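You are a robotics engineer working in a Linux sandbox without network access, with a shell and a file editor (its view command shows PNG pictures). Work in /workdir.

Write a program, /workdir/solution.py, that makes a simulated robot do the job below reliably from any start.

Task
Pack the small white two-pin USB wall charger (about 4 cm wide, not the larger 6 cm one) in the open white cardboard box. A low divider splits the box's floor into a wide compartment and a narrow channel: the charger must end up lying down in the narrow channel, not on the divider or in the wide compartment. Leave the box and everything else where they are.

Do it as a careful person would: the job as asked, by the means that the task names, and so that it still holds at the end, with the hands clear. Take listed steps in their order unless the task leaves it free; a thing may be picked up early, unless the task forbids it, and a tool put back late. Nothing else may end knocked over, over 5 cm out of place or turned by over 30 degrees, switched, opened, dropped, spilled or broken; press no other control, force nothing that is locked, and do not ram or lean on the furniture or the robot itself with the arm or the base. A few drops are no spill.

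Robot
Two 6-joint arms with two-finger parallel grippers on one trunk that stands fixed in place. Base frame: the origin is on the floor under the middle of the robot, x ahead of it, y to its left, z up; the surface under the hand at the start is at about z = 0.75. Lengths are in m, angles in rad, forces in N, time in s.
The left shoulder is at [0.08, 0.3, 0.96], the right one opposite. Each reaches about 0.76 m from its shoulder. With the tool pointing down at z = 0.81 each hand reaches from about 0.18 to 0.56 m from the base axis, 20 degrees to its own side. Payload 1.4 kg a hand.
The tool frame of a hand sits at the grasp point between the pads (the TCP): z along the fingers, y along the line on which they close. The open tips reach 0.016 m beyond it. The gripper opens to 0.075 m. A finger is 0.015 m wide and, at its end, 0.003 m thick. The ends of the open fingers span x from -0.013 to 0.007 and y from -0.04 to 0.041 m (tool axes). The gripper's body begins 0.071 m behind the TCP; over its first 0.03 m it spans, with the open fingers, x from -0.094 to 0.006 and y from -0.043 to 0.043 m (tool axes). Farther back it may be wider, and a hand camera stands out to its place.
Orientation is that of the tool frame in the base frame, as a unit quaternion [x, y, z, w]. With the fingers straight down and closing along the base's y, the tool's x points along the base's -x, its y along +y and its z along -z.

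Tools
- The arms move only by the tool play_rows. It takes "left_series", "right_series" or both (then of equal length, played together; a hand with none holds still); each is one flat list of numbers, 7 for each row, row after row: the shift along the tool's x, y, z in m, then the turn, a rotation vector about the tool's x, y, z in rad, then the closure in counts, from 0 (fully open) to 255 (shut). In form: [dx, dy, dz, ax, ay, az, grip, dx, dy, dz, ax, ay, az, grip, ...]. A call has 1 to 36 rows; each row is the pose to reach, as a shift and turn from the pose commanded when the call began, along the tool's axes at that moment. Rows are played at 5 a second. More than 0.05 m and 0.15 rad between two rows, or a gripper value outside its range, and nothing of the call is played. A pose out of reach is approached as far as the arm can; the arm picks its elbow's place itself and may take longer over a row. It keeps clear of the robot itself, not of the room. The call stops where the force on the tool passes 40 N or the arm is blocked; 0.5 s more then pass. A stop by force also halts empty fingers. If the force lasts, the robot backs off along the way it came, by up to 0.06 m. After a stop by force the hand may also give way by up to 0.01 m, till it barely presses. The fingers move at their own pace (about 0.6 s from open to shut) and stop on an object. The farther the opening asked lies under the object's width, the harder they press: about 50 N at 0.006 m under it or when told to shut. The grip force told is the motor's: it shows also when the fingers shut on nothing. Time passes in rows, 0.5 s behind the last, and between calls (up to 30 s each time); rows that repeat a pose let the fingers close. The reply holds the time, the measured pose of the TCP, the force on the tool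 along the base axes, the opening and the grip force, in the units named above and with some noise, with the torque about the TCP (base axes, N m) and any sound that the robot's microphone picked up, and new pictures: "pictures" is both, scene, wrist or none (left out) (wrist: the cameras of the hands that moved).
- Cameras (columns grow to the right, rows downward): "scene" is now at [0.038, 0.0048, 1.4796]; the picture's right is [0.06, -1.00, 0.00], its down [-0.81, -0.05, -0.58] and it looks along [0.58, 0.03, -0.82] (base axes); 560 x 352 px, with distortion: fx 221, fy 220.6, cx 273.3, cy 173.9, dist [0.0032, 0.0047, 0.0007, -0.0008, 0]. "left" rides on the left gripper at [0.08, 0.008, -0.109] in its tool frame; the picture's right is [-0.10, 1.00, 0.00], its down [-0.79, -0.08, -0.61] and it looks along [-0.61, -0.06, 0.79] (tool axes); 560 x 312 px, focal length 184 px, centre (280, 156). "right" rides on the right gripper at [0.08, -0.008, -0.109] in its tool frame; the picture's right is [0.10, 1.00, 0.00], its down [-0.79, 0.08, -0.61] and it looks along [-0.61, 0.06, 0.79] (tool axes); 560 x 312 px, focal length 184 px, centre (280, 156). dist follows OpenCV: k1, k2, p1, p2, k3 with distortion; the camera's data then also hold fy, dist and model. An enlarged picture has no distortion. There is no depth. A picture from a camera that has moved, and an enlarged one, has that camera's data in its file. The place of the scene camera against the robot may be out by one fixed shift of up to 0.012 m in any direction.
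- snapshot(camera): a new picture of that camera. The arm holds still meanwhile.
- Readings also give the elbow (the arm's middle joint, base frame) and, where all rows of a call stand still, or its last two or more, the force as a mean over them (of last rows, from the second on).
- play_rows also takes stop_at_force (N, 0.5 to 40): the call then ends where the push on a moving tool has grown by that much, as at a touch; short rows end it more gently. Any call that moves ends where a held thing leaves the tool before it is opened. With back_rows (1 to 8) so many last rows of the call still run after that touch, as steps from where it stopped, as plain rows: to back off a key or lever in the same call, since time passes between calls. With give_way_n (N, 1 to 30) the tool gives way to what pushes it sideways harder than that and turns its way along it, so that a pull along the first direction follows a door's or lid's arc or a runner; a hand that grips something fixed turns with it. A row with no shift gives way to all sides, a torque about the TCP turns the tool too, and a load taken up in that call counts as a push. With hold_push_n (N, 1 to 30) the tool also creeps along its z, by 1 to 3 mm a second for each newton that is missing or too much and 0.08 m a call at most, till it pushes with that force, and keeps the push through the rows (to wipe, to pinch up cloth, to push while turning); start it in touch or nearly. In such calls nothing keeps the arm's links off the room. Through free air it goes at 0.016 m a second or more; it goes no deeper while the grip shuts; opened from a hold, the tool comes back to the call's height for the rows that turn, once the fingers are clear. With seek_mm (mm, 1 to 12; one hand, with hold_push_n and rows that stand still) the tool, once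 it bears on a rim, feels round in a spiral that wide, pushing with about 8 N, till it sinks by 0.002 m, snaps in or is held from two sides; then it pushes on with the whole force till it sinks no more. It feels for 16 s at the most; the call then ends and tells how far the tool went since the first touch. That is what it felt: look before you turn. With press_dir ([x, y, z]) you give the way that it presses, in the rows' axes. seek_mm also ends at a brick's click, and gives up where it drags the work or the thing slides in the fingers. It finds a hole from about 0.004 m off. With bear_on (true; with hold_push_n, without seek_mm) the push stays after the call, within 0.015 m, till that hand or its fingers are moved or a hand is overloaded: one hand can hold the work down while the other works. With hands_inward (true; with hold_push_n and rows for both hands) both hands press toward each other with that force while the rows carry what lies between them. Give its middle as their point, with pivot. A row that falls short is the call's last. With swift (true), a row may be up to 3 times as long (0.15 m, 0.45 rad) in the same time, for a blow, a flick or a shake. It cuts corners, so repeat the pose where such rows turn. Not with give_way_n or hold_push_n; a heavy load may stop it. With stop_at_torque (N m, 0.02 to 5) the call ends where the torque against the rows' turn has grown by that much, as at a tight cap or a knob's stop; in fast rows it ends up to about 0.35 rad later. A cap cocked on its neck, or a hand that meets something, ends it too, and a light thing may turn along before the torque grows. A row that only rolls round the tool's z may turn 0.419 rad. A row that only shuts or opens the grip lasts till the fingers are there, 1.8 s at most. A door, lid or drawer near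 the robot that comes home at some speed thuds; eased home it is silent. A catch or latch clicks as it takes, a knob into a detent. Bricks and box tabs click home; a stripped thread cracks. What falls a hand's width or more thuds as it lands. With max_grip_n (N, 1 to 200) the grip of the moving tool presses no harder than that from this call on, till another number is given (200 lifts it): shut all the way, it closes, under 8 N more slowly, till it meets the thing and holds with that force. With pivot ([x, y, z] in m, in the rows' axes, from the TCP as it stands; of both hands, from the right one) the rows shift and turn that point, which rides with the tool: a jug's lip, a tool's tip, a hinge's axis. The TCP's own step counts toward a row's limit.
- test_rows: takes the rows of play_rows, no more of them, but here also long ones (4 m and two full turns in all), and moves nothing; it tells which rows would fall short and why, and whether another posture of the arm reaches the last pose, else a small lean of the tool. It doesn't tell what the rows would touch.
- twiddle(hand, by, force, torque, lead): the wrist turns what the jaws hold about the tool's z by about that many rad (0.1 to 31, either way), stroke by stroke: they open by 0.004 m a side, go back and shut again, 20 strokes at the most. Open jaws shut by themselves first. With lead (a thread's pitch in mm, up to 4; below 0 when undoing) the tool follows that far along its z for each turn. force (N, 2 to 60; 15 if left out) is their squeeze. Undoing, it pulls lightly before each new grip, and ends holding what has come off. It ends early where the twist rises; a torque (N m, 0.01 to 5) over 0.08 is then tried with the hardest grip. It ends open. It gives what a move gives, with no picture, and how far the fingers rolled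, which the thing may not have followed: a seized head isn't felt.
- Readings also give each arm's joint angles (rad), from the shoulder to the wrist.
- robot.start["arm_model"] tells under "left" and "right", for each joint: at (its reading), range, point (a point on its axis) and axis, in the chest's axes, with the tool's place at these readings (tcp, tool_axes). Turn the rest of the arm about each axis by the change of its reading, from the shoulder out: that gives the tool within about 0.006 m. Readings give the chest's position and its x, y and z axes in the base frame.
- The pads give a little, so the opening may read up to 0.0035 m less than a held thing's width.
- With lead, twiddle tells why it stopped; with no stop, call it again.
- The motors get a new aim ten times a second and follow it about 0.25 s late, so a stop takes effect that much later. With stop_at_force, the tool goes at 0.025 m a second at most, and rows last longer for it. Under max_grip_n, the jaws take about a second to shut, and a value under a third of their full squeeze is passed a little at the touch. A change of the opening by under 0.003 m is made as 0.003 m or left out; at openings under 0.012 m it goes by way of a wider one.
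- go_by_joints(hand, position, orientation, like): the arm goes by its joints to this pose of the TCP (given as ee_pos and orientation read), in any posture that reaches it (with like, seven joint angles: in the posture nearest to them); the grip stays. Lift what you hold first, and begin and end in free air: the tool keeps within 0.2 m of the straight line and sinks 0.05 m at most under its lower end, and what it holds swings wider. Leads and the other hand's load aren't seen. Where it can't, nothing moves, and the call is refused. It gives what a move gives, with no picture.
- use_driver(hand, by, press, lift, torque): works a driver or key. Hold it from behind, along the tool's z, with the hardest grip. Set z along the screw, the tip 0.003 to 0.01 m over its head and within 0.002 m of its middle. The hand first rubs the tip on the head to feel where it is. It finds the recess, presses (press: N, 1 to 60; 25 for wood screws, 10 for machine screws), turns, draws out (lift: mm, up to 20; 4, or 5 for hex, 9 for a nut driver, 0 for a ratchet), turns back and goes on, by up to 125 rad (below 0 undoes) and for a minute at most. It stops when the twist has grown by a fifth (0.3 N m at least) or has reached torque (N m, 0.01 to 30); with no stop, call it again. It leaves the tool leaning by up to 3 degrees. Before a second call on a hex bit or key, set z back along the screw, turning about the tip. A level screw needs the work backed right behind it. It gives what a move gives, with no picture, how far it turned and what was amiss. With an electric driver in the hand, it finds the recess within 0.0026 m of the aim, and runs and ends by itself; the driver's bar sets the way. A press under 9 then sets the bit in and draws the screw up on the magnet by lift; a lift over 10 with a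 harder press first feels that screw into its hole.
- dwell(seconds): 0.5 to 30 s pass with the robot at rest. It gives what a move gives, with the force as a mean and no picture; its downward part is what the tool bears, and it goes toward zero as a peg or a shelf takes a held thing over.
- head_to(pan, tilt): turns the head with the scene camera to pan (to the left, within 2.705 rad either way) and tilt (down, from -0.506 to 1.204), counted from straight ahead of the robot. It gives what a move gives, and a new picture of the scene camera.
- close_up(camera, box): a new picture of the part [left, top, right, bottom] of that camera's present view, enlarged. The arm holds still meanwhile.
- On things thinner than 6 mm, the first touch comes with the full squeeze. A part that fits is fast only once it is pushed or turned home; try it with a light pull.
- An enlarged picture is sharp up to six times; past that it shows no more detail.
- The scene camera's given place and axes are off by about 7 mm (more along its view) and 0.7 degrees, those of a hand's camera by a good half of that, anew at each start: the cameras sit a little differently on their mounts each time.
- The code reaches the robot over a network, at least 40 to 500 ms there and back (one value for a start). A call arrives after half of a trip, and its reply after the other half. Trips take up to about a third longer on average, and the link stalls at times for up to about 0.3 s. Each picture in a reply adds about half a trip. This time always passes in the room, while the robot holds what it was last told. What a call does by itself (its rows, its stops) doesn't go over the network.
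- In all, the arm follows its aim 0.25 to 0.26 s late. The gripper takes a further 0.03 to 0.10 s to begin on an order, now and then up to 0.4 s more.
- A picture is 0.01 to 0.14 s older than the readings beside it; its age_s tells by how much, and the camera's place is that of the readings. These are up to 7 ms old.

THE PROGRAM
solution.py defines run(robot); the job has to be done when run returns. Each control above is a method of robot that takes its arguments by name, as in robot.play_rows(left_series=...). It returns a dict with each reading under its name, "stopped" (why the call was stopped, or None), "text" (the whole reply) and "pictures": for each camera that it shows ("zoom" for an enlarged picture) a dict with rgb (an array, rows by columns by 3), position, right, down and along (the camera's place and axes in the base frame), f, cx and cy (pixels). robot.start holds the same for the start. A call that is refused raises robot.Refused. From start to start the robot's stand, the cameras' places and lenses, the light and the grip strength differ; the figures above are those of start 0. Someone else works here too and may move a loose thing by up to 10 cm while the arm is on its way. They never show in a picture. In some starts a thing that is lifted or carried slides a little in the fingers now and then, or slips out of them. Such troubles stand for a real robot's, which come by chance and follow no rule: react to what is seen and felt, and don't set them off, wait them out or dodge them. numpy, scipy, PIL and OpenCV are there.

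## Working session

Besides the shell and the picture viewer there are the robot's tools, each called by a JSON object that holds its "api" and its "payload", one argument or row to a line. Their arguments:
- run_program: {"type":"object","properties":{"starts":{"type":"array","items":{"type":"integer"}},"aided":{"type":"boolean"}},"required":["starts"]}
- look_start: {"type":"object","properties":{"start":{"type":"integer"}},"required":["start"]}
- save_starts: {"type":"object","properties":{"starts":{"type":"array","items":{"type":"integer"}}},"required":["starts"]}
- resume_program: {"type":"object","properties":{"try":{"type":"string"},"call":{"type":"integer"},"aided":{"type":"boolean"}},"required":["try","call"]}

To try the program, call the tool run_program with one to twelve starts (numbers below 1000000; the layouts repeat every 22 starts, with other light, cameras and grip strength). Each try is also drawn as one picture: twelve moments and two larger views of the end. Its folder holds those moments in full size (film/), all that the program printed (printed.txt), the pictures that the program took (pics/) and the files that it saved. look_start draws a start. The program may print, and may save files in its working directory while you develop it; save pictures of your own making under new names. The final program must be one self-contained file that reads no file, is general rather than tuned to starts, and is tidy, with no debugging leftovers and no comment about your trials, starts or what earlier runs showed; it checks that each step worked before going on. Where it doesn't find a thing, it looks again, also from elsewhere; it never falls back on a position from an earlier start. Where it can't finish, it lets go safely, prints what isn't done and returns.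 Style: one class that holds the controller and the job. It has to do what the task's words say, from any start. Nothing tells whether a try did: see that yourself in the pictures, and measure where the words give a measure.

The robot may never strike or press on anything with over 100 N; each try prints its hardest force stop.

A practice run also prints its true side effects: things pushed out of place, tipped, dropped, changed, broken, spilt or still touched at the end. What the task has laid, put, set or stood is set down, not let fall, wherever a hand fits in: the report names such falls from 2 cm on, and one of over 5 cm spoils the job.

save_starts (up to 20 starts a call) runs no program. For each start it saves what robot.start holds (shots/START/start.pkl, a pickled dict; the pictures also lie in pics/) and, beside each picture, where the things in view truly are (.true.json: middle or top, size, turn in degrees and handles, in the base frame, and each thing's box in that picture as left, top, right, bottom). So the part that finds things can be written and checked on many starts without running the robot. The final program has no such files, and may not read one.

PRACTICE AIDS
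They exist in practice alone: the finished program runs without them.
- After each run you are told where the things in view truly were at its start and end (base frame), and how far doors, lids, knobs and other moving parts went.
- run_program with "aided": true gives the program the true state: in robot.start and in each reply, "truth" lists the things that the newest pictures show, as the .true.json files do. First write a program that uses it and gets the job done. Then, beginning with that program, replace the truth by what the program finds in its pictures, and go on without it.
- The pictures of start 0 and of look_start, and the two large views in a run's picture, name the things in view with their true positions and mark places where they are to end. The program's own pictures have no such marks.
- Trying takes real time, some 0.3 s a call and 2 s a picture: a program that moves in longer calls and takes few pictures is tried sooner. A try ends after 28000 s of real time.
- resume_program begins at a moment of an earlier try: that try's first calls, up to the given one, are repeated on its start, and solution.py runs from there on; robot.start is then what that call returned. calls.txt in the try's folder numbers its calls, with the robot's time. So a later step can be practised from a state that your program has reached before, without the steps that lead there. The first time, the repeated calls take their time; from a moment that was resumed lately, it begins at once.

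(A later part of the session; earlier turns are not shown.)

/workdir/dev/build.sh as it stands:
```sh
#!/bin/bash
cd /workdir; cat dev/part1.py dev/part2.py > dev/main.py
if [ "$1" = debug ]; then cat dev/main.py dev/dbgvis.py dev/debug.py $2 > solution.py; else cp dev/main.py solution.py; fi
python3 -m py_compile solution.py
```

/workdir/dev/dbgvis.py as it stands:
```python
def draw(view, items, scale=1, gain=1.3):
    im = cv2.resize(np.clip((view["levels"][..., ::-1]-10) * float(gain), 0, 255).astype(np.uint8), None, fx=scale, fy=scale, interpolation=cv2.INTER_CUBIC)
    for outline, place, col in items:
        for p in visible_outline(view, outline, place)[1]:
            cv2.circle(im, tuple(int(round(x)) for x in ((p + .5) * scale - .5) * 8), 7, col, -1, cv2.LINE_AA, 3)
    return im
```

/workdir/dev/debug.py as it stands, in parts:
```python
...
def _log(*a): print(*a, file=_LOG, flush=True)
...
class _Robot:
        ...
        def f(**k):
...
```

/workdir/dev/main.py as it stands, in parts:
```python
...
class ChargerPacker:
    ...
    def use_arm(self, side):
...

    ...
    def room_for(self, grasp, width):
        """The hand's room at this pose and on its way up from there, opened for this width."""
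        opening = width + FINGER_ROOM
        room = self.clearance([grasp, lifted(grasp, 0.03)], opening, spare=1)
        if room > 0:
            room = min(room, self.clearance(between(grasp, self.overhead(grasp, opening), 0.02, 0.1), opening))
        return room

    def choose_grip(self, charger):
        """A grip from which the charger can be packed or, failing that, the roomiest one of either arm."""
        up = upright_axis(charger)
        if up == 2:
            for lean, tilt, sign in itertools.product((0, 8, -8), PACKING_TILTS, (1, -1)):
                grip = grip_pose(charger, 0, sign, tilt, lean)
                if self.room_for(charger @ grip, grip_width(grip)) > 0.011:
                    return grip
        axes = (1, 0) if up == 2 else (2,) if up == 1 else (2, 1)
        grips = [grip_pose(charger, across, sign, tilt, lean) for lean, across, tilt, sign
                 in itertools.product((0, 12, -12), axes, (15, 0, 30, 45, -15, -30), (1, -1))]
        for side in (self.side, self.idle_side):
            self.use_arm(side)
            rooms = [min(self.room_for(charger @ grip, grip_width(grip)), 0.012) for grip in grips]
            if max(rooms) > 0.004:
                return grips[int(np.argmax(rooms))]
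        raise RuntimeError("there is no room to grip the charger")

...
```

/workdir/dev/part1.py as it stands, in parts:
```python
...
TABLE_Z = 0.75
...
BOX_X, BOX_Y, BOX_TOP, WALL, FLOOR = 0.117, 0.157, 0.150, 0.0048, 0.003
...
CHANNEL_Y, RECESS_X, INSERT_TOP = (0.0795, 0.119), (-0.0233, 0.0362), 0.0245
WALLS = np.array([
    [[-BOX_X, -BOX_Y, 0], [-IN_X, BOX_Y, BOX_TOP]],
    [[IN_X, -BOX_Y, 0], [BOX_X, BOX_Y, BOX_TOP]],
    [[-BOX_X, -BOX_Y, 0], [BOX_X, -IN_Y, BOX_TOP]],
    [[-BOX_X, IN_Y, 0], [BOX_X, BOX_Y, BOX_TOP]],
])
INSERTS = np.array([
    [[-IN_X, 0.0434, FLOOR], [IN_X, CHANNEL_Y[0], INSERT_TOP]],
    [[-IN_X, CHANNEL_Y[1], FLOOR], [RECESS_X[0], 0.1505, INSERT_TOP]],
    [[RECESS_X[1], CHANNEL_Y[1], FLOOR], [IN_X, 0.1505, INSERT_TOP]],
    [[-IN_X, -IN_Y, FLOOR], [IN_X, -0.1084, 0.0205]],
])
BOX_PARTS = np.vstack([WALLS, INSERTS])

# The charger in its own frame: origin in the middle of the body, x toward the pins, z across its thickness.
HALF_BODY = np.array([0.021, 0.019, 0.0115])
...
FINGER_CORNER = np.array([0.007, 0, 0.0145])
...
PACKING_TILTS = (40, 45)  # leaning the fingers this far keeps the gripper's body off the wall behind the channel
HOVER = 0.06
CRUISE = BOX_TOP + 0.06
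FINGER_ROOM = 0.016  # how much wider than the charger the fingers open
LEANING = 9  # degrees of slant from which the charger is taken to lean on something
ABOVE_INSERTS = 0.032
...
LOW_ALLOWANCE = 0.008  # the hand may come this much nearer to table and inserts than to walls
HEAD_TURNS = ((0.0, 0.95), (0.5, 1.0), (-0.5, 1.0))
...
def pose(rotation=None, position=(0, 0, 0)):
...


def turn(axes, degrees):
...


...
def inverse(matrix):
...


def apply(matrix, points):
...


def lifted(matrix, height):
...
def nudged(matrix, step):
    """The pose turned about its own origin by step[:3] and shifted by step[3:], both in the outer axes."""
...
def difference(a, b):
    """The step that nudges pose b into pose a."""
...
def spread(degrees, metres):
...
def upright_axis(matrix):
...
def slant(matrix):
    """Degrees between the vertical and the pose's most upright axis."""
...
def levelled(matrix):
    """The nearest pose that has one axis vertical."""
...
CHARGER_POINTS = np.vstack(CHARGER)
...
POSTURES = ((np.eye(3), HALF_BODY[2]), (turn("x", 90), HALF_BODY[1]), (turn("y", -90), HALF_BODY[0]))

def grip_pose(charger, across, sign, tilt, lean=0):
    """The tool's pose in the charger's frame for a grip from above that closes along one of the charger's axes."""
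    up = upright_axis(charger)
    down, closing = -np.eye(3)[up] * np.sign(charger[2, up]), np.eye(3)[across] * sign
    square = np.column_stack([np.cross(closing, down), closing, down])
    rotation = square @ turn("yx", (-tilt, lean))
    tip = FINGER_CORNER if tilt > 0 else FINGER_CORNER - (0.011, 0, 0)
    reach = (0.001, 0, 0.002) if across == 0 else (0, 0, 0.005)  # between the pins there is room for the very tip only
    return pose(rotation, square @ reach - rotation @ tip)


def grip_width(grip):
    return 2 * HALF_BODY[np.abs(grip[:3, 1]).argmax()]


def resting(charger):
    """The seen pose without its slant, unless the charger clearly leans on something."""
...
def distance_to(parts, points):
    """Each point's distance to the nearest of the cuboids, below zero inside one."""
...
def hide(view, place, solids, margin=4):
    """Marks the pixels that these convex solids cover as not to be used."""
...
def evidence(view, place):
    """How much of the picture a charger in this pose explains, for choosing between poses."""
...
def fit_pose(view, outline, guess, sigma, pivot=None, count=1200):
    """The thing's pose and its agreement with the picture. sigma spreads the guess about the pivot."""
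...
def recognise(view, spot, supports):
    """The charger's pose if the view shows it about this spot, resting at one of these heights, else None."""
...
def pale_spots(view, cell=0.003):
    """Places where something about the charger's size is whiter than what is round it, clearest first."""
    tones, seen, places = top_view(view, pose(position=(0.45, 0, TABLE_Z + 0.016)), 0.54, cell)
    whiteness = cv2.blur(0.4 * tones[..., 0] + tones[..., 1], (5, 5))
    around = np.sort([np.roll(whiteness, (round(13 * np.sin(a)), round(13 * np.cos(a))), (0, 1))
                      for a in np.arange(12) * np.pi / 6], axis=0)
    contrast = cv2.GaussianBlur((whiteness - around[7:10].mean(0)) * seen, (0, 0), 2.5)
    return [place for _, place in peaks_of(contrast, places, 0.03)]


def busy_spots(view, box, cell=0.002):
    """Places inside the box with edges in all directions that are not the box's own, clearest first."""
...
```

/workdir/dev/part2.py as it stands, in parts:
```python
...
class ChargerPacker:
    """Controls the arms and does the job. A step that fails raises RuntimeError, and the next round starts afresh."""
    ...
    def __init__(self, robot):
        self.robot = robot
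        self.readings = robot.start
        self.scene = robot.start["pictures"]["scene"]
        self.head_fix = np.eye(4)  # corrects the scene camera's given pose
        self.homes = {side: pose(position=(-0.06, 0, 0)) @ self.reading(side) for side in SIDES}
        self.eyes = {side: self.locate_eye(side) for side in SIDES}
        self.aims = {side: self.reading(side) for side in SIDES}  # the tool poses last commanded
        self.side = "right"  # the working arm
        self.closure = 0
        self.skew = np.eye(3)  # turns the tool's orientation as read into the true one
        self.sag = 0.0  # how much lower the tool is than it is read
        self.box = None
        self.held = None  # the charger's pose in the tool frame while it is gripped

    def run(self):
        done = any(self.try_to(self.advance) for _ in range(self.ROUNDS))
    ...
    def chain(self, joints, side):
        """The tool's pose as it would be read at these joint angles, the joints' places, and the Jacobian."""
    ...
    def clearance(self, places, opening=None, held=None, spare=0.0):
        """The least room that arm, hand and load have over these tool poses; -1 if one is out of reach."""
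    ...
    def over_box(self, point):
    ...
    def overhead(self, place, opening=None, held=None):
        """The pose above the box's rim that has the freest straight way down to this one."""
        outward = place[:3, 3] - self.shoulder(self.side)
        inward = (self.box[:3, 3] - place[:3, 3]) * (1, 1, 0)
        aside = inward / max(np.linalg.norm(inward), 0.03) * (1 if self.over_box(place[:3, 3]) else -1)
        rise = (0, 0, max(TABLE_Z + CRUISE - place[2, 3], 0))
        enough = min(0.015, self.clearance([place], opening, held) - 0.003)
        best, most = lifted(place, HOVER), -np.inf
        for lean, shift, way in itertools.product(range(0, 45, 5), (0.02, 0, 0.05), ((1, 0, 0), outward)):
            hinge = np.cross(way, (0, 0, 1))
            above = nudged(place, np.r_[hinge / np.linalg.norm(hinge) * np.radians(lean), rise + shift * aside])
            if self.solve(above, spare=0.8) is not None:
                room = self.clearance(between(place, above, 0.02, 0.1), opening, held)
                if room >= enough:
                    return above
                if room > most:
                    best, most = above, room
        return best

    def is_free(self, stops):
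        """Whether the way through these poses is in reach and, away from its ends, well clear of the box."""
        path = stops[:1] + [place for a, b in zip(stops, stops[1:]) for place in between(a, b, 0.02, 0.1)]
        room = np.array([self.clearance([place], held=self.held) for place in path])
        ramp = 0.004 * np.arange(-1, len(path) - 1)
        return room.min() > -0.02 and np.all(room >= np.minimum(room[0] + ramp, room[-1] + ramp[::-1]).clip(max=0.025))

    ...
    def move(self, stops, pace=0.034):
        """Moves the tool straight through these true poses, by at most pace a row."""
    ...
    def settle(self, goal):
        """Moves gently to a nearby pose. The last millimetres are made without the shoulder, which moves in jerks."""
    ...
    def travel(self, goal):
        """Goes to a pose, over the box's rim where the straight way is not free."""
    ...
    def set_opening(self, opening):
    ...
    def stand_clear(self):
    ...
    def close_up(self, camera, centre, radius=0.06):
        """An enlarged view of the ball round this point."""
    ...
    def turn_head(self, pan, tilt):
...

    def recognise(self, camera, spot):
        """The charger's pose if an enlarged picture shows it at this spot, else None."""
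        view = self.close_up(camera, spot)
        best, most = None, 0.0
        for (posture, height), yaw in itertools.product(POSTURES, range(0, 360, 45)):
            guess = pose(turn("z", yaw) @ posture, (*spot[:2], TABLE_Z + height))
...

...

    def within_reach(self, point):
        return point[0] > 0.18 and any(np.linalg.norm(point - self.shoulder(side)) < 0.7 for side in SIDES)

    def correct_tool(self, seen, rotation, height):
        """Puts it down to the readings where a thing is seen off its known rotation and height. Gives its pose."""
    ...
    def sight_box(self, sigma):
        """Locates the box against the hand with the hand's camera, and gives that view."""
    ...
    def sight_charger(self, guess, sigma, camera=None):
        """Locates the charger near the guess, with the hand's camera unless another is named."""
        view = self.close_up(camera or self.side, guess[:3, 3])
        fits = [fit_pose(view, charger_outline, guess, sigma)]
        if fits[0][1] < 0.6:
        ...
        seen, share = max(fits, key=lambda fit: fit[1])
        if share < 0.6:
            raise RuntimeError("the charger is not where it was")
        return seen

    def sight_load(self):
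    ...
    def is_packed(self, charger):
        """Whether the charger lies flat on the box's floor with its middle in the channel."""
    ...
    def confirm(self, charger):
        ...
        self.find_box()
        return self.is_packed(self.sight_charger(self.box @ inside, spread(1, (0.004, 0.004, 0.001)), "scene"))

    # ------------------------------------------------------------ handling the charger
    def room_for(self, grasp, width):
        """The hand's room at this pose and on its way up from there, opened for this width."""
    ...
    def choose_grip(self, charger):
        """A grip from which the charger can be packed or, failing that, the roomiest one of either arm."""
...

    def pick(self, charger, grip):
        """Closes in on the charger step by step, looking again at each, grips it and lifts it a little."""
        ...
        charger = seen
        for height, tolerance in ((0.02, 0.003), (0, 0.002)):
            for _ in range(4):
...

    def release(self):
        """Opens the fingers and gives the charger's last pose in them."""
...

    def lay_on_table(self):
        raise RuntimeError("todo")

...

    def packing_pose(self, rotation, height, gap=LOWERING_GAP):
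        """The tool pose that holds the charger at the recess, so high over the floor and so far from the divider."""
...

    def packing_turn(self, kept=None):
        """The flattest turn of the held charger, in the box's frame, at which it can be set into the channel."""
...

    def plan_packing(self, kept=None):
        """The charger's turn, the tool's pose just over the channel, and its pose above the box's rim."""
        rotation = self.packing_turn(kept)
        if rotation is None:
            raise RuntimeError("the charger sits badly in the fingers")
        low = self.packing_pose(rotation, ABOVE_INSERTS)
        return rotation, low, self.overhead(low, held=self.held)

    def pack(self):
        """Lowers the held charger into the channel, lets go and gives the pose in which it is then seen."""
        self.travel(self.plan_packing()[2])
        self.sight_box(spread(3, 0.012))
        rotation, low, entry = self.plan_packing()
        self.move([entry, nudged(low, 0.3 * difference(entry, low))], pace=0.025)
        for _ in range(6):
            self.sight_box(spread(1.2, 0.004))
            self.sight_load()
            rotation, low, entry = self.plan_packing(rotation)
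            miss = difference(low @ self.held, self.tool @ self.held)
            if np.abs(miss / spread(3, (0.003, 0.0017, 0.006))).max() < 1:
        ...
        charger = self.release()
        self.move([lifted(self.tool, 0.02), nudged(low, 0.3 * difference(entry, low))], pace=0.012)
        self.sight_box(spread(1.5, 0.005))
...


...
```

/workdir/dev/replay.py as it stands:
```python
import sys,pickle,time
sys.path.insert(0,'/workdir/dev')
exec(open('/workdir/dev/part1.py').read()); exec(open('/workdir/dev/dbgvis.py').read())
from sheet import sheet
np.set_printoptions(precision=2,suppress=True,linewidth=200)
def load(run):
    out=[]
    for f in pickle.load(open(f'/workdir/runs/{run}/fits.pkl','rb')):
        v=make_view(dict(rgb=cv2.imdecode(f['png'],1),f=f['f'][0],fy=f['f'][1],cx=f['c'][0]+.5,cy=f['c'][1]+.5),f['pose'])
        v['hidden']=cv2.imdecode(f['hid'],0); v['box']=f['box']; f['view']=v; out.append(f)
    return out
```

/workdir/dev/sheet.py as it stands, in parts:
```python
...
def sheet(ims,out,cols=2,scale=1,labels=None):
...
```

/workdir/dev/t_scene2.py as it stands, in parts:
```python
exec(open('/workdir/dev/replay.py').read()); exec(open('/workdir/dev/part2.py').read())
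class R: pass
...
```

```bash
cd /workdir && cat > dev/t_wide2.py <<'E'
exec(open('/workdir/dev/replay.py').read())
ims=[]
for run,i in (('010_start0',13),('010_start4',19),('011_start104',18),('011_start107',18),('011_start100',16)):
    z=[f for f in load(run) if f['name']=='cha' and f['id']==i][0]
    v=z['view']; s=z['sigma']
    if s[0]>np.radians(8.5): s=s-spread(8,.006)
    for ss,c in ((s,1200),(s+spread(8,.006),3000)):
        a,sa=fit_pose(v,charger_outline,z['guess'],ss,count=c)
        r=inverse(v['box'])@a
        print(run,i,'%.2f %.0f'%(sa,evidence(v,a)),r[:3,3]*1e3,Rotation.from_matrix(r[:3,:3]).as_euler('xyz',degrees=True), z['truth'].get('small USB charger',{}).get('tilt'))
        ims.append(draw(v,[(charger_outline,a,(0,0,255)),(charger_ridges,a,(255,0,0))]))
sheet(ims,'/tmp/s.png',2,1)
E
python3 dev/t_wide2.py
```

```text
010_start0 13 0.82 56 [  7.73 109.73  40.81] [  -0.29   -0.63 -178.93] 89
010_start0 13 0.90 69 [  8.23 107.02  44.79] [-16.61   1.57 176.08] 89
010_start4 19 0.85 61 [  5.57 103.51  47.58] [   6.48   -0.94 -178.94] 89
010_start4 19 0.97 85 [  5.94 101.68  52.35] [-11.28   2.24 177.14] 89
011_start104 18 0.66 45 [ 6.6  99.31 15.94] [  -3.4     0.69 -179.33] None
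011_start104 18 0.82 68 [ 4.8  99.37 19.63] [  1.65  -7.74 178.74] None
011_start107 18 0.80 66 [ 5.85 99.19 15.77] [  -1.11    0.64 -179.59] None
011_start107 18 0.92 85 [ 3.43 99.62 19.15] [  1.41   0.19 179.15] None
011_start100 16 0.89 62 [ 4.34 98.39 15.92] [   2.06    0.11 -179.78] None
011_start100 16 0.81 64 [  4.66 110.98  13.87] [ 31.41   1.54 178.8 ] None
```

View /tmp/s.png

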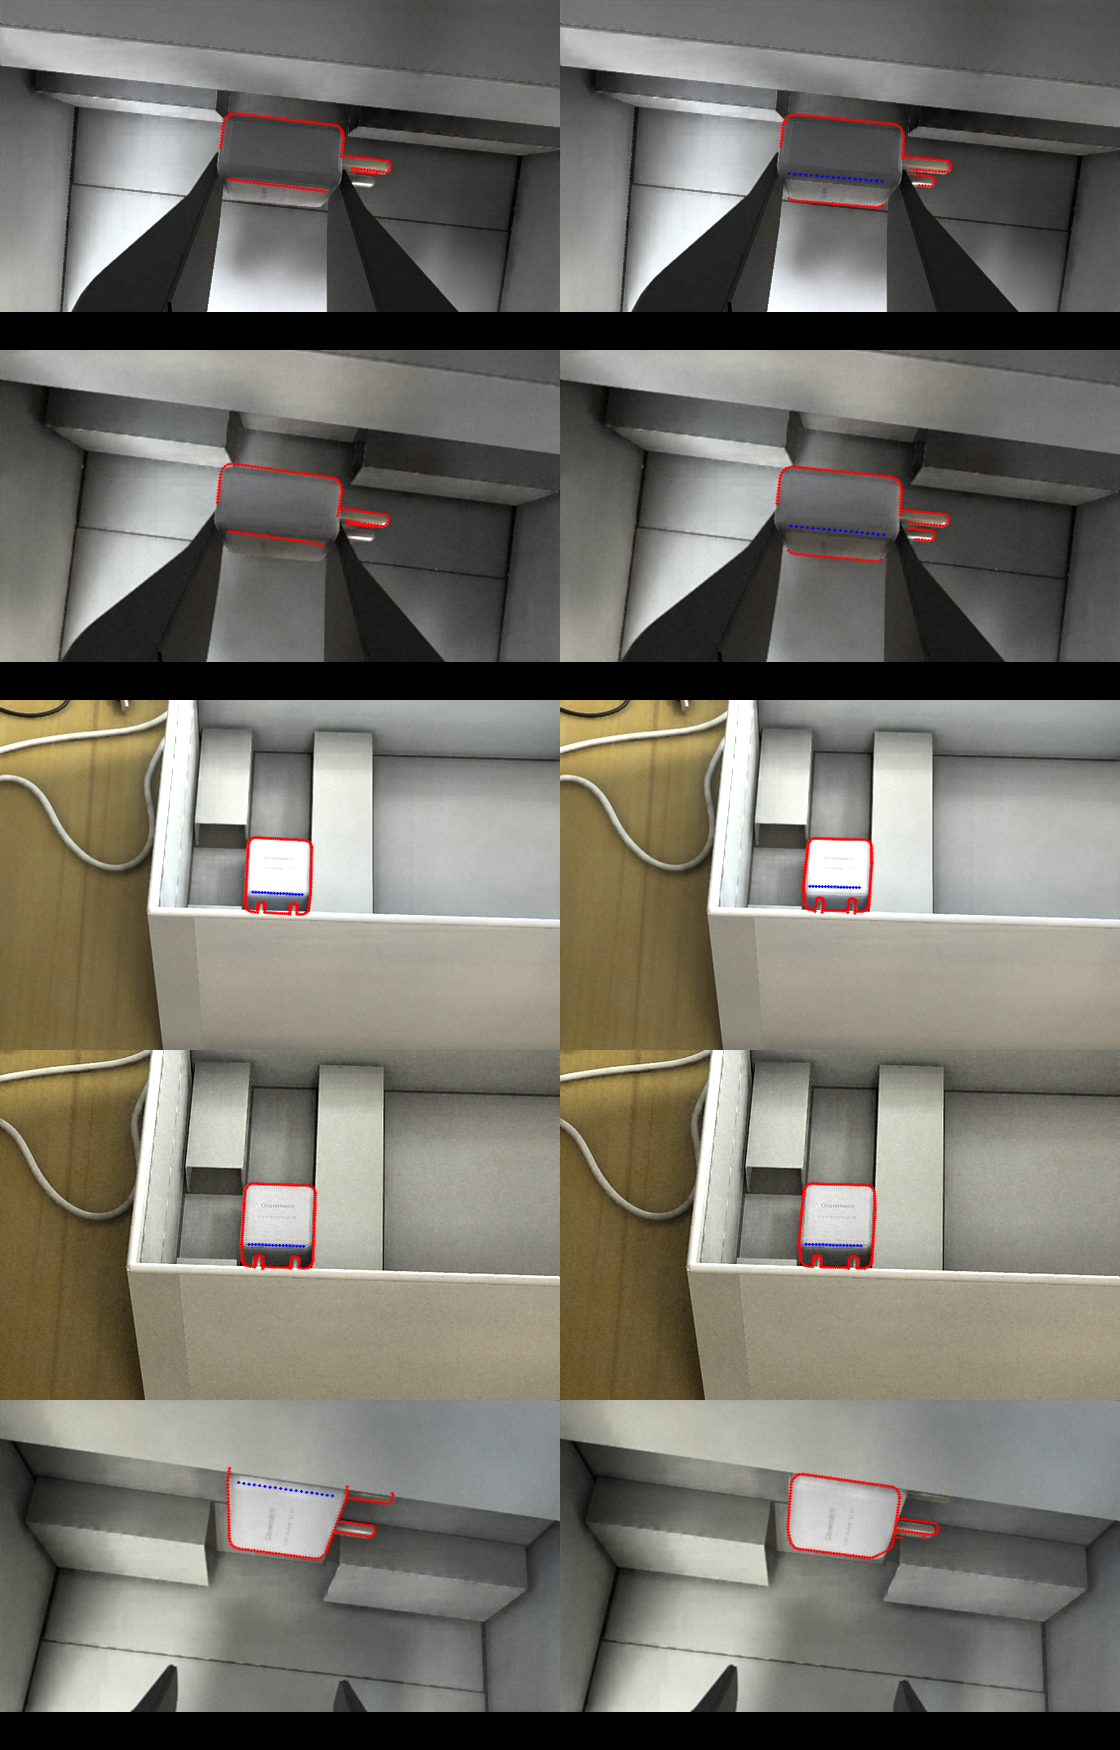

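```bash
cd /workdir && python3 - <<'E'
import re
p=open('dev/part2.py').read()
def sub(old,new):
    global p
    assert p.count(old)==1,(p.count(old),old)
    p=p.replace(old,new)
def cut(start,end,new):
    global p
    a=p.index(start); b=p.index(end,a); p=p[:a]+new+p[b:]
sub("""        self.held = None  # the charger's pose in the tool frame while it is gripped
""","""        self.held = None  # the charger's pose in the tool frame while it is gripped
        self.origin = None  # where the charger was first seen, and so a free spot
""")
cut("    def recognise(self, camera, spot):","    def within_reach",'''    def search_table(self, pan, tilt):
        view = self.turn_head(pan, tilt)
        hide(view, self.box, [BOX_CORNERS], margin=1)
        for spot in [spot for spot in pale_spots(view) if self.within_reach(spot)][:3]:
            yield recognise(self.close_up("scene", spot), spot, (0,))

    def search_box(self):
        for y in (np.mean(CHANNEL_Y), 0, -np.mean(CHANNEL_Y)):
            self.travel(self.overhead(self.box @ pose(turn("xz", (180, -90)), (0, 0.8 * y, CRUISE))))
            for spot in busy_spots(self.sight_box(spread(3, 0.012)), self.box)[:2]:
                yield recognise(self.close_up(self.side, spot), spot, (FLOOR, INSERT_TOP))
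        self.stand_clear()

    def find_charger(self):
        """Looks for the charger on the table ahead, then inside the box, then to either side."""
        ahead, *aside = (self.search_table(pan, tilt) for pan, tilt in HEAD_TURNS)
        for charger in itertools.chain(ahead, self.search_box(), *aside):
            if charger is not None:
                self.origin = charger[:3, 3] if self.origin is None else self.origin
                return resting(charger)
        raise RuntimeError("the charger was not found")

''')
cut("        fits = [fit_pose(view, charger_outline, guess, sigma)]","        if share < 0.6:\n            raise RuntimeError(\"the charger is not",'''        near = fit_pose(view, charger_outline, guess, sigma)
        far = fit_pose(view, charger_outline, guess, sigma + spread(8, 0.006), count=3000)
        seen, share = far if evidence(view, far[0]) > evidence(view, near[0]) + 10 else near
''')
sub("""        return self.is_packed(self.sight_charger(self.box @ inside, spread(1, (0.004, 0.004, 0.001)), "scene"))
""","""        seen = self.sight_charger(self.box @ inside, spread(1, 0.004), "scene")
        return np.linalg.norm(difference(seen, self.box @ inside)[3:]) < 0.012
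""")
cut("    def pick(self, charger, grip):","        for height, tolerance in",'''    def hover_over(self, charger, grip):
        """Brings the open hand to just over the charger, and gives the charger's pose as seen from there."""
        if self.over_box(charger[:3, 3]):
            inside = inverse(self.box) @ charger
            self.travel(self.overhead(charger @ grip))
            self.sight_box(spread(3, 0.012))
            self.move(self.way_down(self.box @ inside @ grip), pace=0.025)
            self.sight_box(spread(1.5, 0.005))
            return self.sight_charger(self.box @ inside, spread(3, 0.005))
        self.travel(self.way_down(charger @ grip)[-1])
        seen = self.sight_charger(charger, spread(3.5, 0.009))
        if slant(seen) < LEANING:
            seen = self.correct_tool(seen, levelled(seen)[:3, :3], TABLE_Z + HALF_BODY[upright_axis(seen)])
        self.box[:2, 3] += np.clip(seen[:2, 3] - charger[:2, 3], -0.02, 0.02)
        return seen

    def pick(self, charger, grip):
        """Closes in on the charger step by step, looking again at each, grips it and lifts it a little."""
        width = grip_width(grip)
        self.set_opening(width + FINGER_ROOM)
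        charger = self.hover_over(charger, grip)
        if self.clearance([resting(charger) @ grip]) < 0:
            raise RuntimeError("there is no room for the chosen grip")
''')
sub('''    def is_free(self, stops):''','''    def way_down(self, place):
        """The poses above the box's rim and most of the way down from there to this pose."""
        above = self.overhead(place, held=self.held)
        return [above, nudged(place, 0.3 * difference(above, place))]

    def is_free(self, stops):''')
cut("    def lay_on_table(self):","    def packing_pose",'''    def laying_poses(self):
        """Tool poses that hold the charger just over the table, those that leave it flat and easy to pack first."""
        toward_robot = -self.origin[:2] / np.linalg.norm(self.origin[:2])
        for yaw, tilt, shift in itertools.product((0, 30, -30, 60, -60), (0, 12, 25, 38, 50), (0, 0.03, 0.06)):
            hinges = ((1, 0), (-1, 0), (0, 1), (0, -1)) if tilt else ((0, 0),)
            for hinge, flips in itertools.product(hinges, itertools.product((0, 180), repeat=2)):
                rotation = self.box[:3, :3] @ turn("xyz", (*np.multiply(hinge, tilt), yaw)) @ turn("xz", flips)
                height = TABLE_Z + 0.003 - (CHARGER_POINTS @ rotation[2]).min()
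                yield pose(rotation, (*(self.origin[:2] + shift * toward_robot), height)) @ inverse(self.held)

    def lay_on_table(self):
        """Lays the held charger flat on the table, where it can be gripped anew."""
        for place in self.laying_poses():
            if place[2, 2] < -0.5 and self.room_for(place, self.opening) > 0.007:
                break
        else:
            raise RuntimeError("there is no room to lay the charger down")
        self.travel(lifted(place, 0.03))
        self.settle(place)
        self.release()
        self.move([self.tool @ pose(position=(0, 0, -0.04))], pace=0.012)

    def lower_and_release(self):
        """Sets the held charger down on whatever is under it."""
        place = self.tool
        while self.clearance([lifted(place, -0.003)], held=self.held) > LOW_ALLOWANCE:
            place = lifted(place, -0.003)
        self.settle(place)
        self.release()

''')
cut("    def plan_packing(self, kept=None):","            miss = difference(low @ self.held",'''    def plan_packing(self, kept=None):
        """The charger's turn, and the tool's pose that holds it just over the channel."""
        rotation = self.packing_turn(kept)
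        if rotation is None:
            raise RuntimeError("the charger sits badly in the fingers")
        return rotation, self.packing_pose(rotation, ABOVE_INSERTS)

    def pack(self):
        """Lowers the held charger into the channel, lets go and gives the pose in which it is then seen."""
        self.travel(self.way_down(self.plan_packing()[1])[0])
        self.sight_box(spread(3, 0.012))
        rotation, low = self.plan_packing()
        self.move(self.way_down(low), pace=0.025)
        for _ in range(6):
            self.sight_box(spread(1.2, 0.004))
            self.sight_load()
            rotation, low = self.plan_packing(rotation)
''')
sub("nudged(low, 0.3 * difference(entry, low))], pace=0.012)","self.way_down(low)[-1]], pace=0.012)")
sub("best, most = lifted(place, HOVER), -np.inf","best, most = lifted(place, 0.06), -np.inf")
open('dev/part2.py','w').write(p)
p=open('dev/part1.py').read()
sub("HOVER = 0.06\n","")
sub("BOX_PARTS = np.vstack([WALLS, INSERTS])\n","BOX_PARTS = np.vstack([WALLS, INSERTS])\nBOX_CORNERS = np.array(list(itertools.product((-BOX_X, BOX_X), (-BOX_Y, BOX_Y), (0, BOX_TOP))))\n")
sub("""    whiteness = cv2.blur(0.4 * tones[..., 0] + tones[..., 1], (5, 5))
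""","""    whiteness = 0.4 * tones[..., 0] + tones[..., 1]
    whiteness = cv2.blur(np.where(seen, whiteness, np.median(whiteness[seen])), (5, 5))
""")
open('dev/part1.py','w').write(p)
E
grep -n "HOVER" dev/part*.py; dev/build.sh debug; cat dev/t_scene2.py; ls shots | head -3; ls shots/0 shots/0/pics
```

```text
dev/part2_old.py:355:            if self.clearance([grasp, lifted(grasp, HOVER)], 0.06) > 0.009:
dev/part2_old.py:362:        self.travel(lifted(charger @ grip, HOVER))
exec(open('/workdir/dev/replay.py').read()); exec(open('/workdir/dev/part2.py').read())
class R: pass
bad=0
for s in range(40):
    r=R(); r.start=pickle.load(open(f'shots/{s}/start.pkl','rb')); p=ChargerPacker(r)
    v=p.view_of('scene',r.start['pictures']['scene'])
    import json,glob; t=[x for x in json.load(open(glob.glob(f'shots/{s}/pics/*scene.true.json')[0]))['things'] if x['name']=='white box'][0] if 0 else None
    y={0:-.15,3:-.15,6:-.15,9:-.15,12:-.15,1:-.05,4:-.05,7:-.05,10:-.05,13:-.05,15:-.05,17:-.05}.get(s%22,-.1)
    c=rim_candidates(v); d=[int(1e3*np.linalg.norm(k[:2,3]-(.562,y))) for k in c]
    fits=[fit_pose(v,box_outline,k@pose(turn('z',a)),spread((1,1,2),.014)) for k in c for a in (0,180)]
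    b=max(fits,key=lambda f:f[1]); print(s,d,np.round([f[1] for f in fits],2),(b[0][:3,3]-(.562,y,.75))*1e3,round(b[0][0,0]))
    if s==0:
        im=draw(v,[(box_outline,c[0],(0,0,255))],2); im[cv2.resize(v['hidden'],None,fx=2,fy=2)>0,1]//=2; cv2.imwrite('/tmp/s.png',im)
0
1
10
shots/0:
pics
start.pkl

shots/0/pics:
000_left.json
000_left.png
000_left.true.json
000_right.json
000_right.png
000_right.true.json
000_scene.json
000_scene.png
000_scene.true.json
```

```bash
cd /workdir && cat > dev/ed.py <<'E'
class Ed:
    def __init__(s,f): s.f='/workdir/dev/'+f; s.p=open(s.f).read()
    def sub(s,old,new):
        assert s.p.count(old)==1,(s.p.count(old),old); s.p=s.p.replace(old,new); s.save()
    def cut(s,start,end,new):
        a=s.p.index(start); b=s.p.index(end,a); s.p=s.p[:a]+new+s.p[b:]; s.save()
    def save(s): open(s.f,'w').write(s.p)
A=Ed('part1.py'); B=Ed('part2.py')
E
python3 - <<'E'
exec(open('/workdir/dev/ed.py').read())
B.sub("""        self.origin = None  # where the charger was first seen, and so a free spot
""","""        self.free_spots = []  # where the charger has lain on the table
""")
B.sub("""                self.origin = charger[:3, 3] if self.origin is None else self.origin
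""","""                if not self.over_box(charger[:3, 3]):
                    self.free_spots.append(charger[:2, 3])
""")
B.cut("    def laying_poses(self):","    def lay_on_table",'''    def laying_poses(self):
        """Tool poses that hold the charger just over the table, those that leave it flat and easy to pack first."""
        spots = np.array(self.free_spots + [np.mean([home[:2, 3] for home in self.homes.values()], axis=0)])
        room = distance_to(WALLS, apply(inverse(self.box), np.insert(spots, 2, TABLE_Z, axis=1)))
        spot = spots[room.clip(max=0.09).argmax()]
        for yaw, tilt in itertools.product((0, 30, -30, 60, -60), (0, 12, 25, 38, 50)):
            hinges = ((1, 0), (-1, 0), (0, 1), (0, -1)) if tilt else ((0, 0),)
            for hinge, flips in itertools.product(hinges, itertools.product((0, 180), repeat=2)):
                rotation = turn("xyz", (*np.multiply(hinge, tilt), yaw)) @ turn("xz", flips)
                height = TABLE_Z + 0.003 - (CHARGER_POINTS @ rotation[2]).min()
                yield pose(rotation, (*spot, height)) @ inverse(self.held)

''')
E
cat > dev/t_grip.py <<'E'
exec(open('/workdir/dev/replay.py').read()); exec(open('/workdir/dev/part2.py').read())
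class R: pass
def make(s):
    r=R(); r.start=pickle.load(open(f'/workdir/shots/{s}/start.pkl','rb')); p=ChargerPacker(r)
    p.box=pose(turn('z',-3),(.562,{0:-.15,1:-.05,2:-.1}[s],.75)); p.stand_clear=lambda:None
    return p
P=[make(s) for s in range(3)]
mode=sys.argv[1]; rng=np.random.default_rng(int(sys.argv[2])); N=int(sys.argv[3])
for k in range(N):
    p=P[k%3]; p.side='right'; p.held=None; p.free_spots=[np.array([.331,p.box[1,3]+.1])]
    post=rng.choice(3,p=[.7,.2,.1]); Rm=turn('z',rng.uniform(0,360))@POSTURES[post][0]; h=POSTURES[post][1]
    while True:
        if mode=='table':
            a=rng.uniform(0,7); c=pose(Rm,(*(p.free_spots[0]+rng.uniform(.03,.1)*np.array([np.cos(a),np.sin(a)])),.75+h))
        else:
            c=p.box@pose(Rm,(rng.uniform(-.1,.1),rng.uniform(-.14,.14),h+FLOOR))
            if distance_to(INSERTS,apply(inverse(p.box)@c,CHARGER_POINTS)).min()<0: c=lifted(c,INSERT_TOP-FLOOR)
        if distance_to(WALLS,apply(inverse(p.box)@c,CHARGER_POINTS)).min()>0 and len({p.over_box(x) for x in apply(c,CHARGER_POINTS)})==1: break
    i=inverse(p.box)@c; t=time.time(); msg=''
    try:
        g=p.choose_grip(c); T=c@g
        msg='%s across %d tilt %.0f %.0fs'%(p.side,np.abs(g[:3,1]).argmax(),np.degrees(np.arccos(-T[2,2])),time.time()-t)
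        p.held=inverse(g); t=time.time()
        if p.packing_turn() is not None: msg+=' PACK'
        else:
            for place in p.laying_poses():
                if place[2,2]<-.5 and p.room_for(place,grip_width(g))>.007:
                    e=place@p.held; msg+=' lay tilt %.0f yaw %.0f %.0fs'%(np.degrees(np.arccos(min(1,abs(e[2,2])))),np.degrees(np.arctan2(e[1,0],e[0,0])),time.time()-t); break
            else: msg+=' NOLAY'
    except RuntimeError as e: msg='FAIL %.0fs'%(time.time()-t)
    print(k%3,'post',post,(i[:3,3]*1e3).round(),'yaw %.0f'%np.degrees(np.arctan2(i[1,0],i[0,0])),msg,flush=True)
E
export OMP_NUM_THREADS=1; python3 dev/t_grip.py table 0 36 > /tmp/a.txt 2>&1 & timeout 500 python3 dev/t_grip.py box 0 30; wait; echo; cat /tmp/a.txt
```

```text
0 post 0 [21. 64. 36.] yaw 97 right across 1 tilt 32 1s lay tilt 0 yaw 0 0s
1 post 0 [ 46. -91.  36.] yaw -23 FAIL 1s
2 post 1 [-40. -22.  22.] yaw -165 FAIL 0s
0 post 0 [34. 41. 36.] yaw 45 right across 1 tilt 45 1s lay tilt 0 yaw 0 0s
1 post 0 [37. 42. 36.] yaw 138 right across 0 tilt 40 0s PACK
2 post 0 [-73.  62.  36.] yaw 140 FAIL 1s
0 post 0 [ -3. 109.  36.] yaw 112 right across 1 tilt 46 1s lay tilt 0 yaw 0 0s
1 post 2 [ 14. -50.  24.] yaw 129 right across 1 tilt 19 1s lay tilt 25 yaw 180 0s
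2 post 0 [-22. 109.  36.] yaw 122 FAIL 1s
0 post 0 [ 57. -73.  14.] yaw -136 right across 0 tilt 46 0s PACK
1 post 1 [-33. -98.  43.] yaw 21 FAIL 0s
2 post 0 [-19. -84.  36.] yaw -73 right across 1 tilt 45 1s lay tilt 0 yaw 0 0s
0 post 0 [-40.  48.  36.] yaw -151 right across 0 tilt 19 1s lay tilt 0 yaw -0 0s
1 post 0 [ -27. -110.   36.] yaw -21 right across 0 tilt 12 1s lay tilt 0 yaw 0 0s
2 post 0 [ -0. -21.  14.] yaw -26 right across 0 tilt 19 0s lay tilt 0 yaw -0 0s
0 post 0 [52. -1. 14.] yaw -2 right across 0 tilt 19 2s lay tilt 0 yaw -0 0s
1 post 0 [-17.  66.  36.] yaw -77 right across 1 tilt 32 1s lay tilt 0 yaw 180 0s
2 post 1 [-77.  64.  43.] yaw -24 FAIL 0s
0 post 2 [-97. 102.  45.] yaw -12 FAIL 1s
1 post 2 [78. 90. 45.] yaw -15 left across 1 tilt 46 1s lay tilt 50 yaw -0 0s
2 post 0 [-47.  11.  36.] yaw 84 right across 1 tilt 15 1s lay tilt 0 yaw 0 0s
0 post 0 [52.  4. 14.] yaw -25 right across 0 tilt 32 1s PACK
1 post 2 [  68. -121.   45.] yaw 24 FAIL 1s
2 post 0 [-48. -72.  14.] yaw 155 FAIL 1s
0 post 1 [-75. -59.  22.] yaw 81 FAIL 0s
1 post 0 [62. 17. 14.] yaw -161 right across 1 tilt 46 1s lay tilt 0 yaw 180 0s
2 post 0 [64. 35. 36.] yaw 149 right across 1 tilt 46 1s lay tilt 0 yaw 180 0s
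0 post 2 [11. 26. 45.] yaw 133 right across 1 tilt 19 1s lay tilt 50 yaw 180 0s
1 post 1 [-19. 115.  22.] yaw 52 FAIL 0s
2 post 0 [-17.  92.  36.] yaw -64 right across 1 tilt 19 1s lay tilt 12 yaw 0 0s

0 post 0 [-207.   98.   11.] yaw 100 right across 0 tilt 40 0s PACK
1 post 1 [-268.   14.   19.] yaw -28 right across 2 tilt 15 2s lay tilt 38 yaw 180 0s
2 post 0 [-210.   73.   11.] yaw -20 right across 0 tilt 40 0s PACK
0 post 1 [-218.   50.   19.] yaw 15 right across 2 tilt 30 1s lay tilt 38 yaw 0 0s
1 post 1 [-269.  138.   19.] yaw -162 right across 2 tilt 15 1s lay tilt 38 yaw 180 0s
2 post 0 [-233.   13.   11.] yaw 48 right across 0 tilt 40 0s PACK
0 post 0 [-164.  155.   11.] yaw 141 right across 1 tilt 45 1s lay tilt 0 yaw 180 0s
1 post 0 [-227.   31.   11.] yaw -123 right across 0 tilt 40 0s PACK
2 post 0 [-279.   59.   11.] yaw -97 right across 0 tilt 40 0s PACK
0 post 0 [-183.  104.   11.] yaw -37 right across 0 tilt 45 0s PACK
1 post 0 [-262.   41.   11.] yaw 119 right across 0 tilt 40 0s PACK
2 post 0 [-241.  161.   11.] yaw -37 right across 0 tilt 40 0s PACK
0 post 0 [-201.   57.   11.] yaw -57 right across 0 tilt 40 0s PACK
1 post 1 [-266.  115.   19.] yaw 24 right across 2 tilt 15 1s lay tilt 38 yaw 0 0s
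2 post 0 [-239.  121.   11.] yaw -70 right across 0 tilt 40 0s PACK
0 post 0 [-181.  133.   11.] yaw 74 right across 0 tilt 40 0s PACK
1 post 0 [-224.  183.   11.] yaw -115 right across 0 tilt 41 0s PACK
2 post 0 [-260.   -4.   11.] yaw 41 right across 0 tilt 40 0s PACK
0 post 0 [-291.   64.   11.] yaw -13 right across 0 tilt 40 0s PACK
1 post 0 [-179.  113.   11.] yaw 1 right across 0 tilt 41 0s PACK
2 post 1 [-305.   39.   19.] yaw -178 right across 2 tilt 15 1s lay tilt 38 yaw 180 0s
0 post 0 [-206.   -3.   11.] yaw -93 right across 0 tilt 40 0s PACK
1 post 0 [-141.  113.   11.] yaw -95 right across 0 tilt 46 1s PACK
2 post 0 [-158.  146.   11.] yaw -46 right across 1 tilt 32 1s lay tilt 38 yaw 180 0s
0 post 0 [-280.   75.   11.] yaw -7 right across 0 tilt 40 0s PACK
1 post 1 [-259.  152.   19.] yaw -25 right across 2 tilt 15 1s lay tilt 38 yaw 180 0s
2 post 0 [-159.  115.   11.] yaw -22 right across 1 tilt 30 1s lay tilt 25 yaw 180 0s
0 post 0 [-225.   59.   11.] yaw 13 right across 0 tilt 40 0s PACK
1 post 1 [-203.   97.   19.] yaw -172 right across 2 tilt 30 1s lay tilt 38 yaw 180 0s
2 post 1 [-283.  126.   19.] yaw 27 right across 2 tilt 15 1s lay tilt 38 yaw 0 0s
0 post 2 [-249.  133.   21.] yaw -155 right across 2 tilt 15 2s lay tilt 38 yaw 180 0s
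1 post 1 [-206.  128.   19.] yaw 84 right across 2 tilt 15 1s lay tilt 38 yaw 0 0s
2 post 0 [-177.   51.   11.] yaw -158 right across 1 tilt 45 1s lay tilt 0 yaw 180 0s
0 post 0 [-171.   52.   11.] yaw 152 right across 0 tilt 46 0s PACK
1 post 2 [-287.   37.   21.] yaw 136 right across 2 tilt 15 3s lay tilt 38 yaw 180 0s
2 post 1 [-327.  110.   19.] yaw 55 right across 2 tilt 15 1s lay tilt 38 yaw 0 0s
```

```bash
cd /workdir && python3 - <<'E'
exec(open('/workdir/dev/ed.py').read())
A.cut("def grip_pose(","def grip_width",'''def grip_pose(charger, across, sign, tilt, lean=0, twist=0):
    """The tool's pose in the charger's frame for a grip from above that closes along one of the charger's axes."""
    up = upright_axis(charger)
    down, closing = -np.eye(3)[up] * np.sign(charger[2, up]), np.eye(3)[across] * sign
    square = np.column_stack([np.cross(closing, down), closing, down])
    rotation = square @ turn("yxz", (-tilt, lean, twist))
    tip = FINGER_CORNER if tilt > 0 else FINGER_CORNER - (0.011, 0, 0)
    between_pins = (0.001 * np.sign(tilt), 0, 0.002)
    reach = between_pins if across == 0 else (0, 0, 0.016 - HALF_BODY[up])
    return pose(rotation, square @ reach - rotation @ tip)


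''')
B.cut("        axes = (1, 0) if up == 2","        raise RuntimeError(\"there is no room to grip",'''        axes = ((1, 2), (2,), (1, 0))[up]
        choices = itertools.product((0, 18, -18), (0, 12, -12, 22, -22), axes, (15, 0, 30, 42, -15, -30, 54), (1, -1))
        grips = [grip_pose(charger, across, sign, tilt, lean, twist) for twist, lean, across, tilt, sign in choices
                 if across != 0 or (twist == 0 and abs(lean) < 15 and abs(tilt) > 20)]
        for side in (self.side, self.idle_side):
            self.use_arm(side)
            rooms = [min(self.room_for(charger @ grip, grip_width(grip)), 0.012) for grip in grips]
            if max(rooms) > 0.004:
                return grips[int(np.argmax(rooms))]
''')
E
export OMP_NUM_THREADS=1; python3 dev/t_grip.py box 1 30 > /tmp/a.txt 2>&1 & timeout 500 python3 dev/t_grip.py box 0 30; wait; echo; cat /tmp/a.txt
```

```text
0 post 0 [21. 64. 36.] yaw 97 right across 1 tilt 42 2s lay tilt 0 yaw 0 0s
1 post 0 [ 46. -91.  36.] yaw -23 right across 1 tilt 30 2s lay tilt 0 yaw 0 0s
2 post 1 [-40. -22.  22.] yaw -165 FAIL 2s
0 post 0 [34. 41. 36.] yaw 45 right across 1 tilt 42 2s lay tilt 0 yaw 0 0s
1 post 0 [37. 42. 36.] yaw 138 right across 0 tilt 40 0s PACK
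2 post 0 [-73.  62.  36.] yaw 140 right across 1 tilt 26 1s lay tilt 25 yaw 180 0s
0 post 0 [ -3. 109.  36.] yaw 112 right across 1 tilt 43 2s lay tilt 0 yaw 0 0s
1 post 2 [ 14. -50.  24.] yaw 129 right across 1 tilt 32 3s lay tilt 25 yaw 180 0s
2 post 0 [-22. 109.  36.] yaw 122 right across 1 tilt 55 2s lay tilt 0 yaw 0 0s
0 post 0 [ 57. -73.  14.] yaw -136 right across 0 tilt 46 0s PACK
1 post 1 [-33. -98.  43.] yaw 21 right across 2 tilt 22 1s lay tilt 25 yaw 0 0s
2 post 0 [-19. -84.  36.] yaw -73 right across 1 tilt 42 2s lay tilt 0 yaw 0 0s
0 post 0 [-40.  48.  36.] yaw -151 right across 0 tilt 32 1s lay tilt 12 yaw -0 0s
1 post 0 [ -27. -110.   36.] yaw -21 FAIL 2s
2 post 0 [ -0. -21.  14.] yaw -26 FAIL 2s
0 post 0 [52. -1. 14.] yaw -2 FAIL 4s
1 post 0 [-17.  66.  36.] yaw -77 right across 1 tilt 42 2s lay tilt 0 yaw 180 0s
2 post 1 [-77.  64.  43.] yaw -24 right across 2 tilt 26 1s lay tilt 12 yaw 150 0s
0 post 2 [-97. 102.  45.] yaw -12 FAIL 4s
1 post 2 [78. 90. 45.] yaw -15 right across 2 tilt 55 2s lay tilt 50 yaw -30 0s
2 post 0 [-47.  11.  36.] yaw 84 right across 1 tilt 15 2s lay tilt 0 yaw 0 0s
0 post 0 [52.  4. 14.] yaw -25 right across 0 tilt 32 2s PACK
1 post 2 [  68. -121.   45.] yaw 24 right across 2 tilt 37 2s lay tilt 25 yaw 180 0s
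2 post 0 [-48. -72.  14.] yaw 155 FAIL 2s
0 post 1 [-75. -59.  22.] yaw 81 right across 2 tilt 19 1s lay tilt 38 yaw 180 0s
1 post 0 [62. 17. 14.] yaw -161 right across 1 tilt 54 2s lay tilt 0 yaw 180 0s
2 post 0 [64. 35. 36.] yaw 149 right across 1 tilt 43 2s lay tilt 0 yaw 180 0s
0 post 2 [11. 26. 45.] yaw 133 right across 1 tilt 19 4s lay tilt 50 yaw 180 0s
1 post 1 [-19. 115.  22.] yaw 52 right across 2 tilt 55 1s lay tilt 25 yaw -0 0s
2 post 0 [-17.  92.  36.] yaw -64 right across 1 tilt 30 2s lay tilt 0 yaw 180 0s

0 post 0 [-71. 126.  36.] yaw -18 FAIL 2s
1 post 0 [ 66. -25.  14.] yaw 152 right across 1 tilt 43 2s lay tilt 0 yaw 180 0s
2 post 0 [51. 11. 14.] yaw 10 right across 1 tilt 42 2s lay tilt 0 yaw -0 0s
0 post 0 [-39. -13.  14.] yaw -76 right across 1 tilt 15 2s lay tilt 0 yaw 0 0s
1 post 0 [-59. -67.  14.] yaw 145 FAIL 2s
2 post 1 [92. 63. 43.] yaw 101 FAIL 2s
0 post 0 [   3. -108.   36.] yaw 100 right across 1 tilt 15 3s lay tilt 12 yaw 0 0s
1 post 0 [ 23. 117.  36.] yaw -80 right across 1 tilt 46 1s lay tilt 12 yaw 180 0s
2 post 0 [  -8. -123.   36.] yaw -170 right across 0 tilt 32 1s lay tilt 12 yaw 180 0s
0 post 0 [ 19. -67.  14.] yaw -53 right across 1 tilt 42 3s lay tilt 0 yaw 0 0s
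1 post 1 [ 2. 71. 43.] yaw -177 FAIL 2s
2 post 0 [37. 80. 36.] yaw -65 right across 1 tilt 55 1s lay tilt 0 yaw 180 0s
0 post 0 [ 71. 101.  36.] yaw -71 right across 1 tilt 46 1s lay tilt 12 yaw 180 0s
1 post 1 [29. 62. 43.] yaw 170 right across 2 tilt 26 1s lay tilt 50 yaw 180 0s
2 post 1 [-57.  39.  43.] yaw 101 right across 2 tilt 15 2s lay tilt 38 yaw 150 0s
0 post 1 [-70.  -5.  22.] yaw -13 right across 2 tilt 19 1s lay tilt 25 yaw 180 0s
1 post 1 [  18. -133.   43.] yaw 152 FAIL 2s
2 post 0 [ 65. 108.  36.] yaw -29 right across 0 tilt 55 1s PACK
0 post 0 [ 54. -81.  14.] yaw 88 right across 1 tilt 32 2s lay tilt 25 yaw 0 0s
1 post 1 [ 65. -94.  43.] yaw 23 right across 2 tilt 37 1s lay tilt 25 yaw 0 0s
2 post 0 [ 38. -90.  36.] yaw 114 right across 1 tilt 32 2s lay tilt 38 yaw -0 0s
0 post 0 [-48. -22.  14.] yaw 2 FAIL 2s
1 post 0 [-24.  63.  36.] yaw -132 right across 1 tilt 43 2s lay tilt 0 yaw 180 0s
2 post 0 [73. 37. 36.] yaw 155 right across 1 tilt 54 3s lay tilt 0 yaw 180 0s
0 post 1 [  9. -85.  22.] yaw 123 right across 2 tilt 42 2s lay tilt 50 yaw 180 0s
1 post 2 [ -49. -120.   45.] yaw 88 right across 1 tilt 0 2s lay tilt 38 yaw 180 0s
2 post 0 [  40. -104.   36.] yaw -85 right across 1 tilt 32 2s lay tilt 25 yaw 180 0s
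0 post 0 [ 33. -12.  14.] yaw 152 right across 1 tilt 42 3s lay tilt 0 yaw 180 0s
1 post 0 [ 45. -38.  14.] yaw -58 right across 1 tilt 32 3s lay tilt 38 yaw 180 0s
2 post 0 [-43. -52.  14.] yaw 132 FAIL 2s
```

```bash
cd /workdir && python3 - <<'E'
exec(open('/workdir/dev/ed.py').read())
B.sub("""        choices = itertools.product((0, 18, -18), (0, 12, -12, 22, -22), axes, (15, 0, 30, 42, -15, -30, 54), (1, -1))
""","""        tilts = sorted(range(-34, 58, 7), key=lambda tilt: abs(tilt - 15))
        choices = itertools.product((0, 18, -18), (0, 12, -12, 22, -22), axes, tilts, (1, -1))
""")
B.sub("lifted(grasp, 0.03)], opening, spare=1)","lifted(grasp, 0.03)], opening, spare=0.8)")
E
cat > dev/sc_slip.py <<'E'


def _setup(p):
    """drop the charger somewhere along the real carry path over the box, once"""
    rng = np.random.default_rng(int(p.robot.start['pictures']['scene']['rgb'].sum()))
    def pack():
        del p.pack
        low = p.plan_packing()[1]; e = p.way_down(low)[0]
        u = rng.uniform(-1, 1)
        if u < 0: p.travel(pose(position=(.07 * u, 0, 0)) @ e)
        else:
            p.travel(e); p.sight_box(spread(3, .012)); low = p.plan_packing()[1]; e = p.way_down(low)[0]
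            p.move([e, nudged(e, .8 * u * difference(low, e))])
        _log('DROP', u); p.release(); p.set_opening(0)
        raise RuntimeError('hook drop')
    p.pack = pack
E
dev/build.sh debug dev/sc_slip.py
export OMP_NUM_THREADS=1; python3 dev/t_grip.py box 1 30 > /tmp/a.txt 2>&1 & timeout 500 python3 dev/t_grip.py box 0 30 | grep FAIL; wait; echo; grep FAIL /tmp/a.txt
```

```text
2 post 1 [-40. -22.  22.] yaw -165 FAIL 4s
1 post 1 [-33. -98.  43.] yaw 21 FAIL 5s
1 post 0 [ -27. -110.   36.] yaw -21 FAIL 4s
0 post 0 [52. -1. 14.] yaw -2 FAIL 8s
2 post 0 [-48. -72.  14.] yaw 155 FAIL 5s

0 post 0 [-71. 126.  36.] yaw -18 FAIL 5s
1 post 0 [-59. -67.  14.] yaw 145 FAIL 4s
2 post 1 [92. 63. 43.] yaw 101 FAIL 4s
1 post 1 [ 2. 71. 43.] yaw -177 FAIL 4s
1 post 1 [  18. -133.   43.] yaw 152 FAIL 4s
2 post 0 [-43. -52.  14.] yaw 132 FAIL 4s
```

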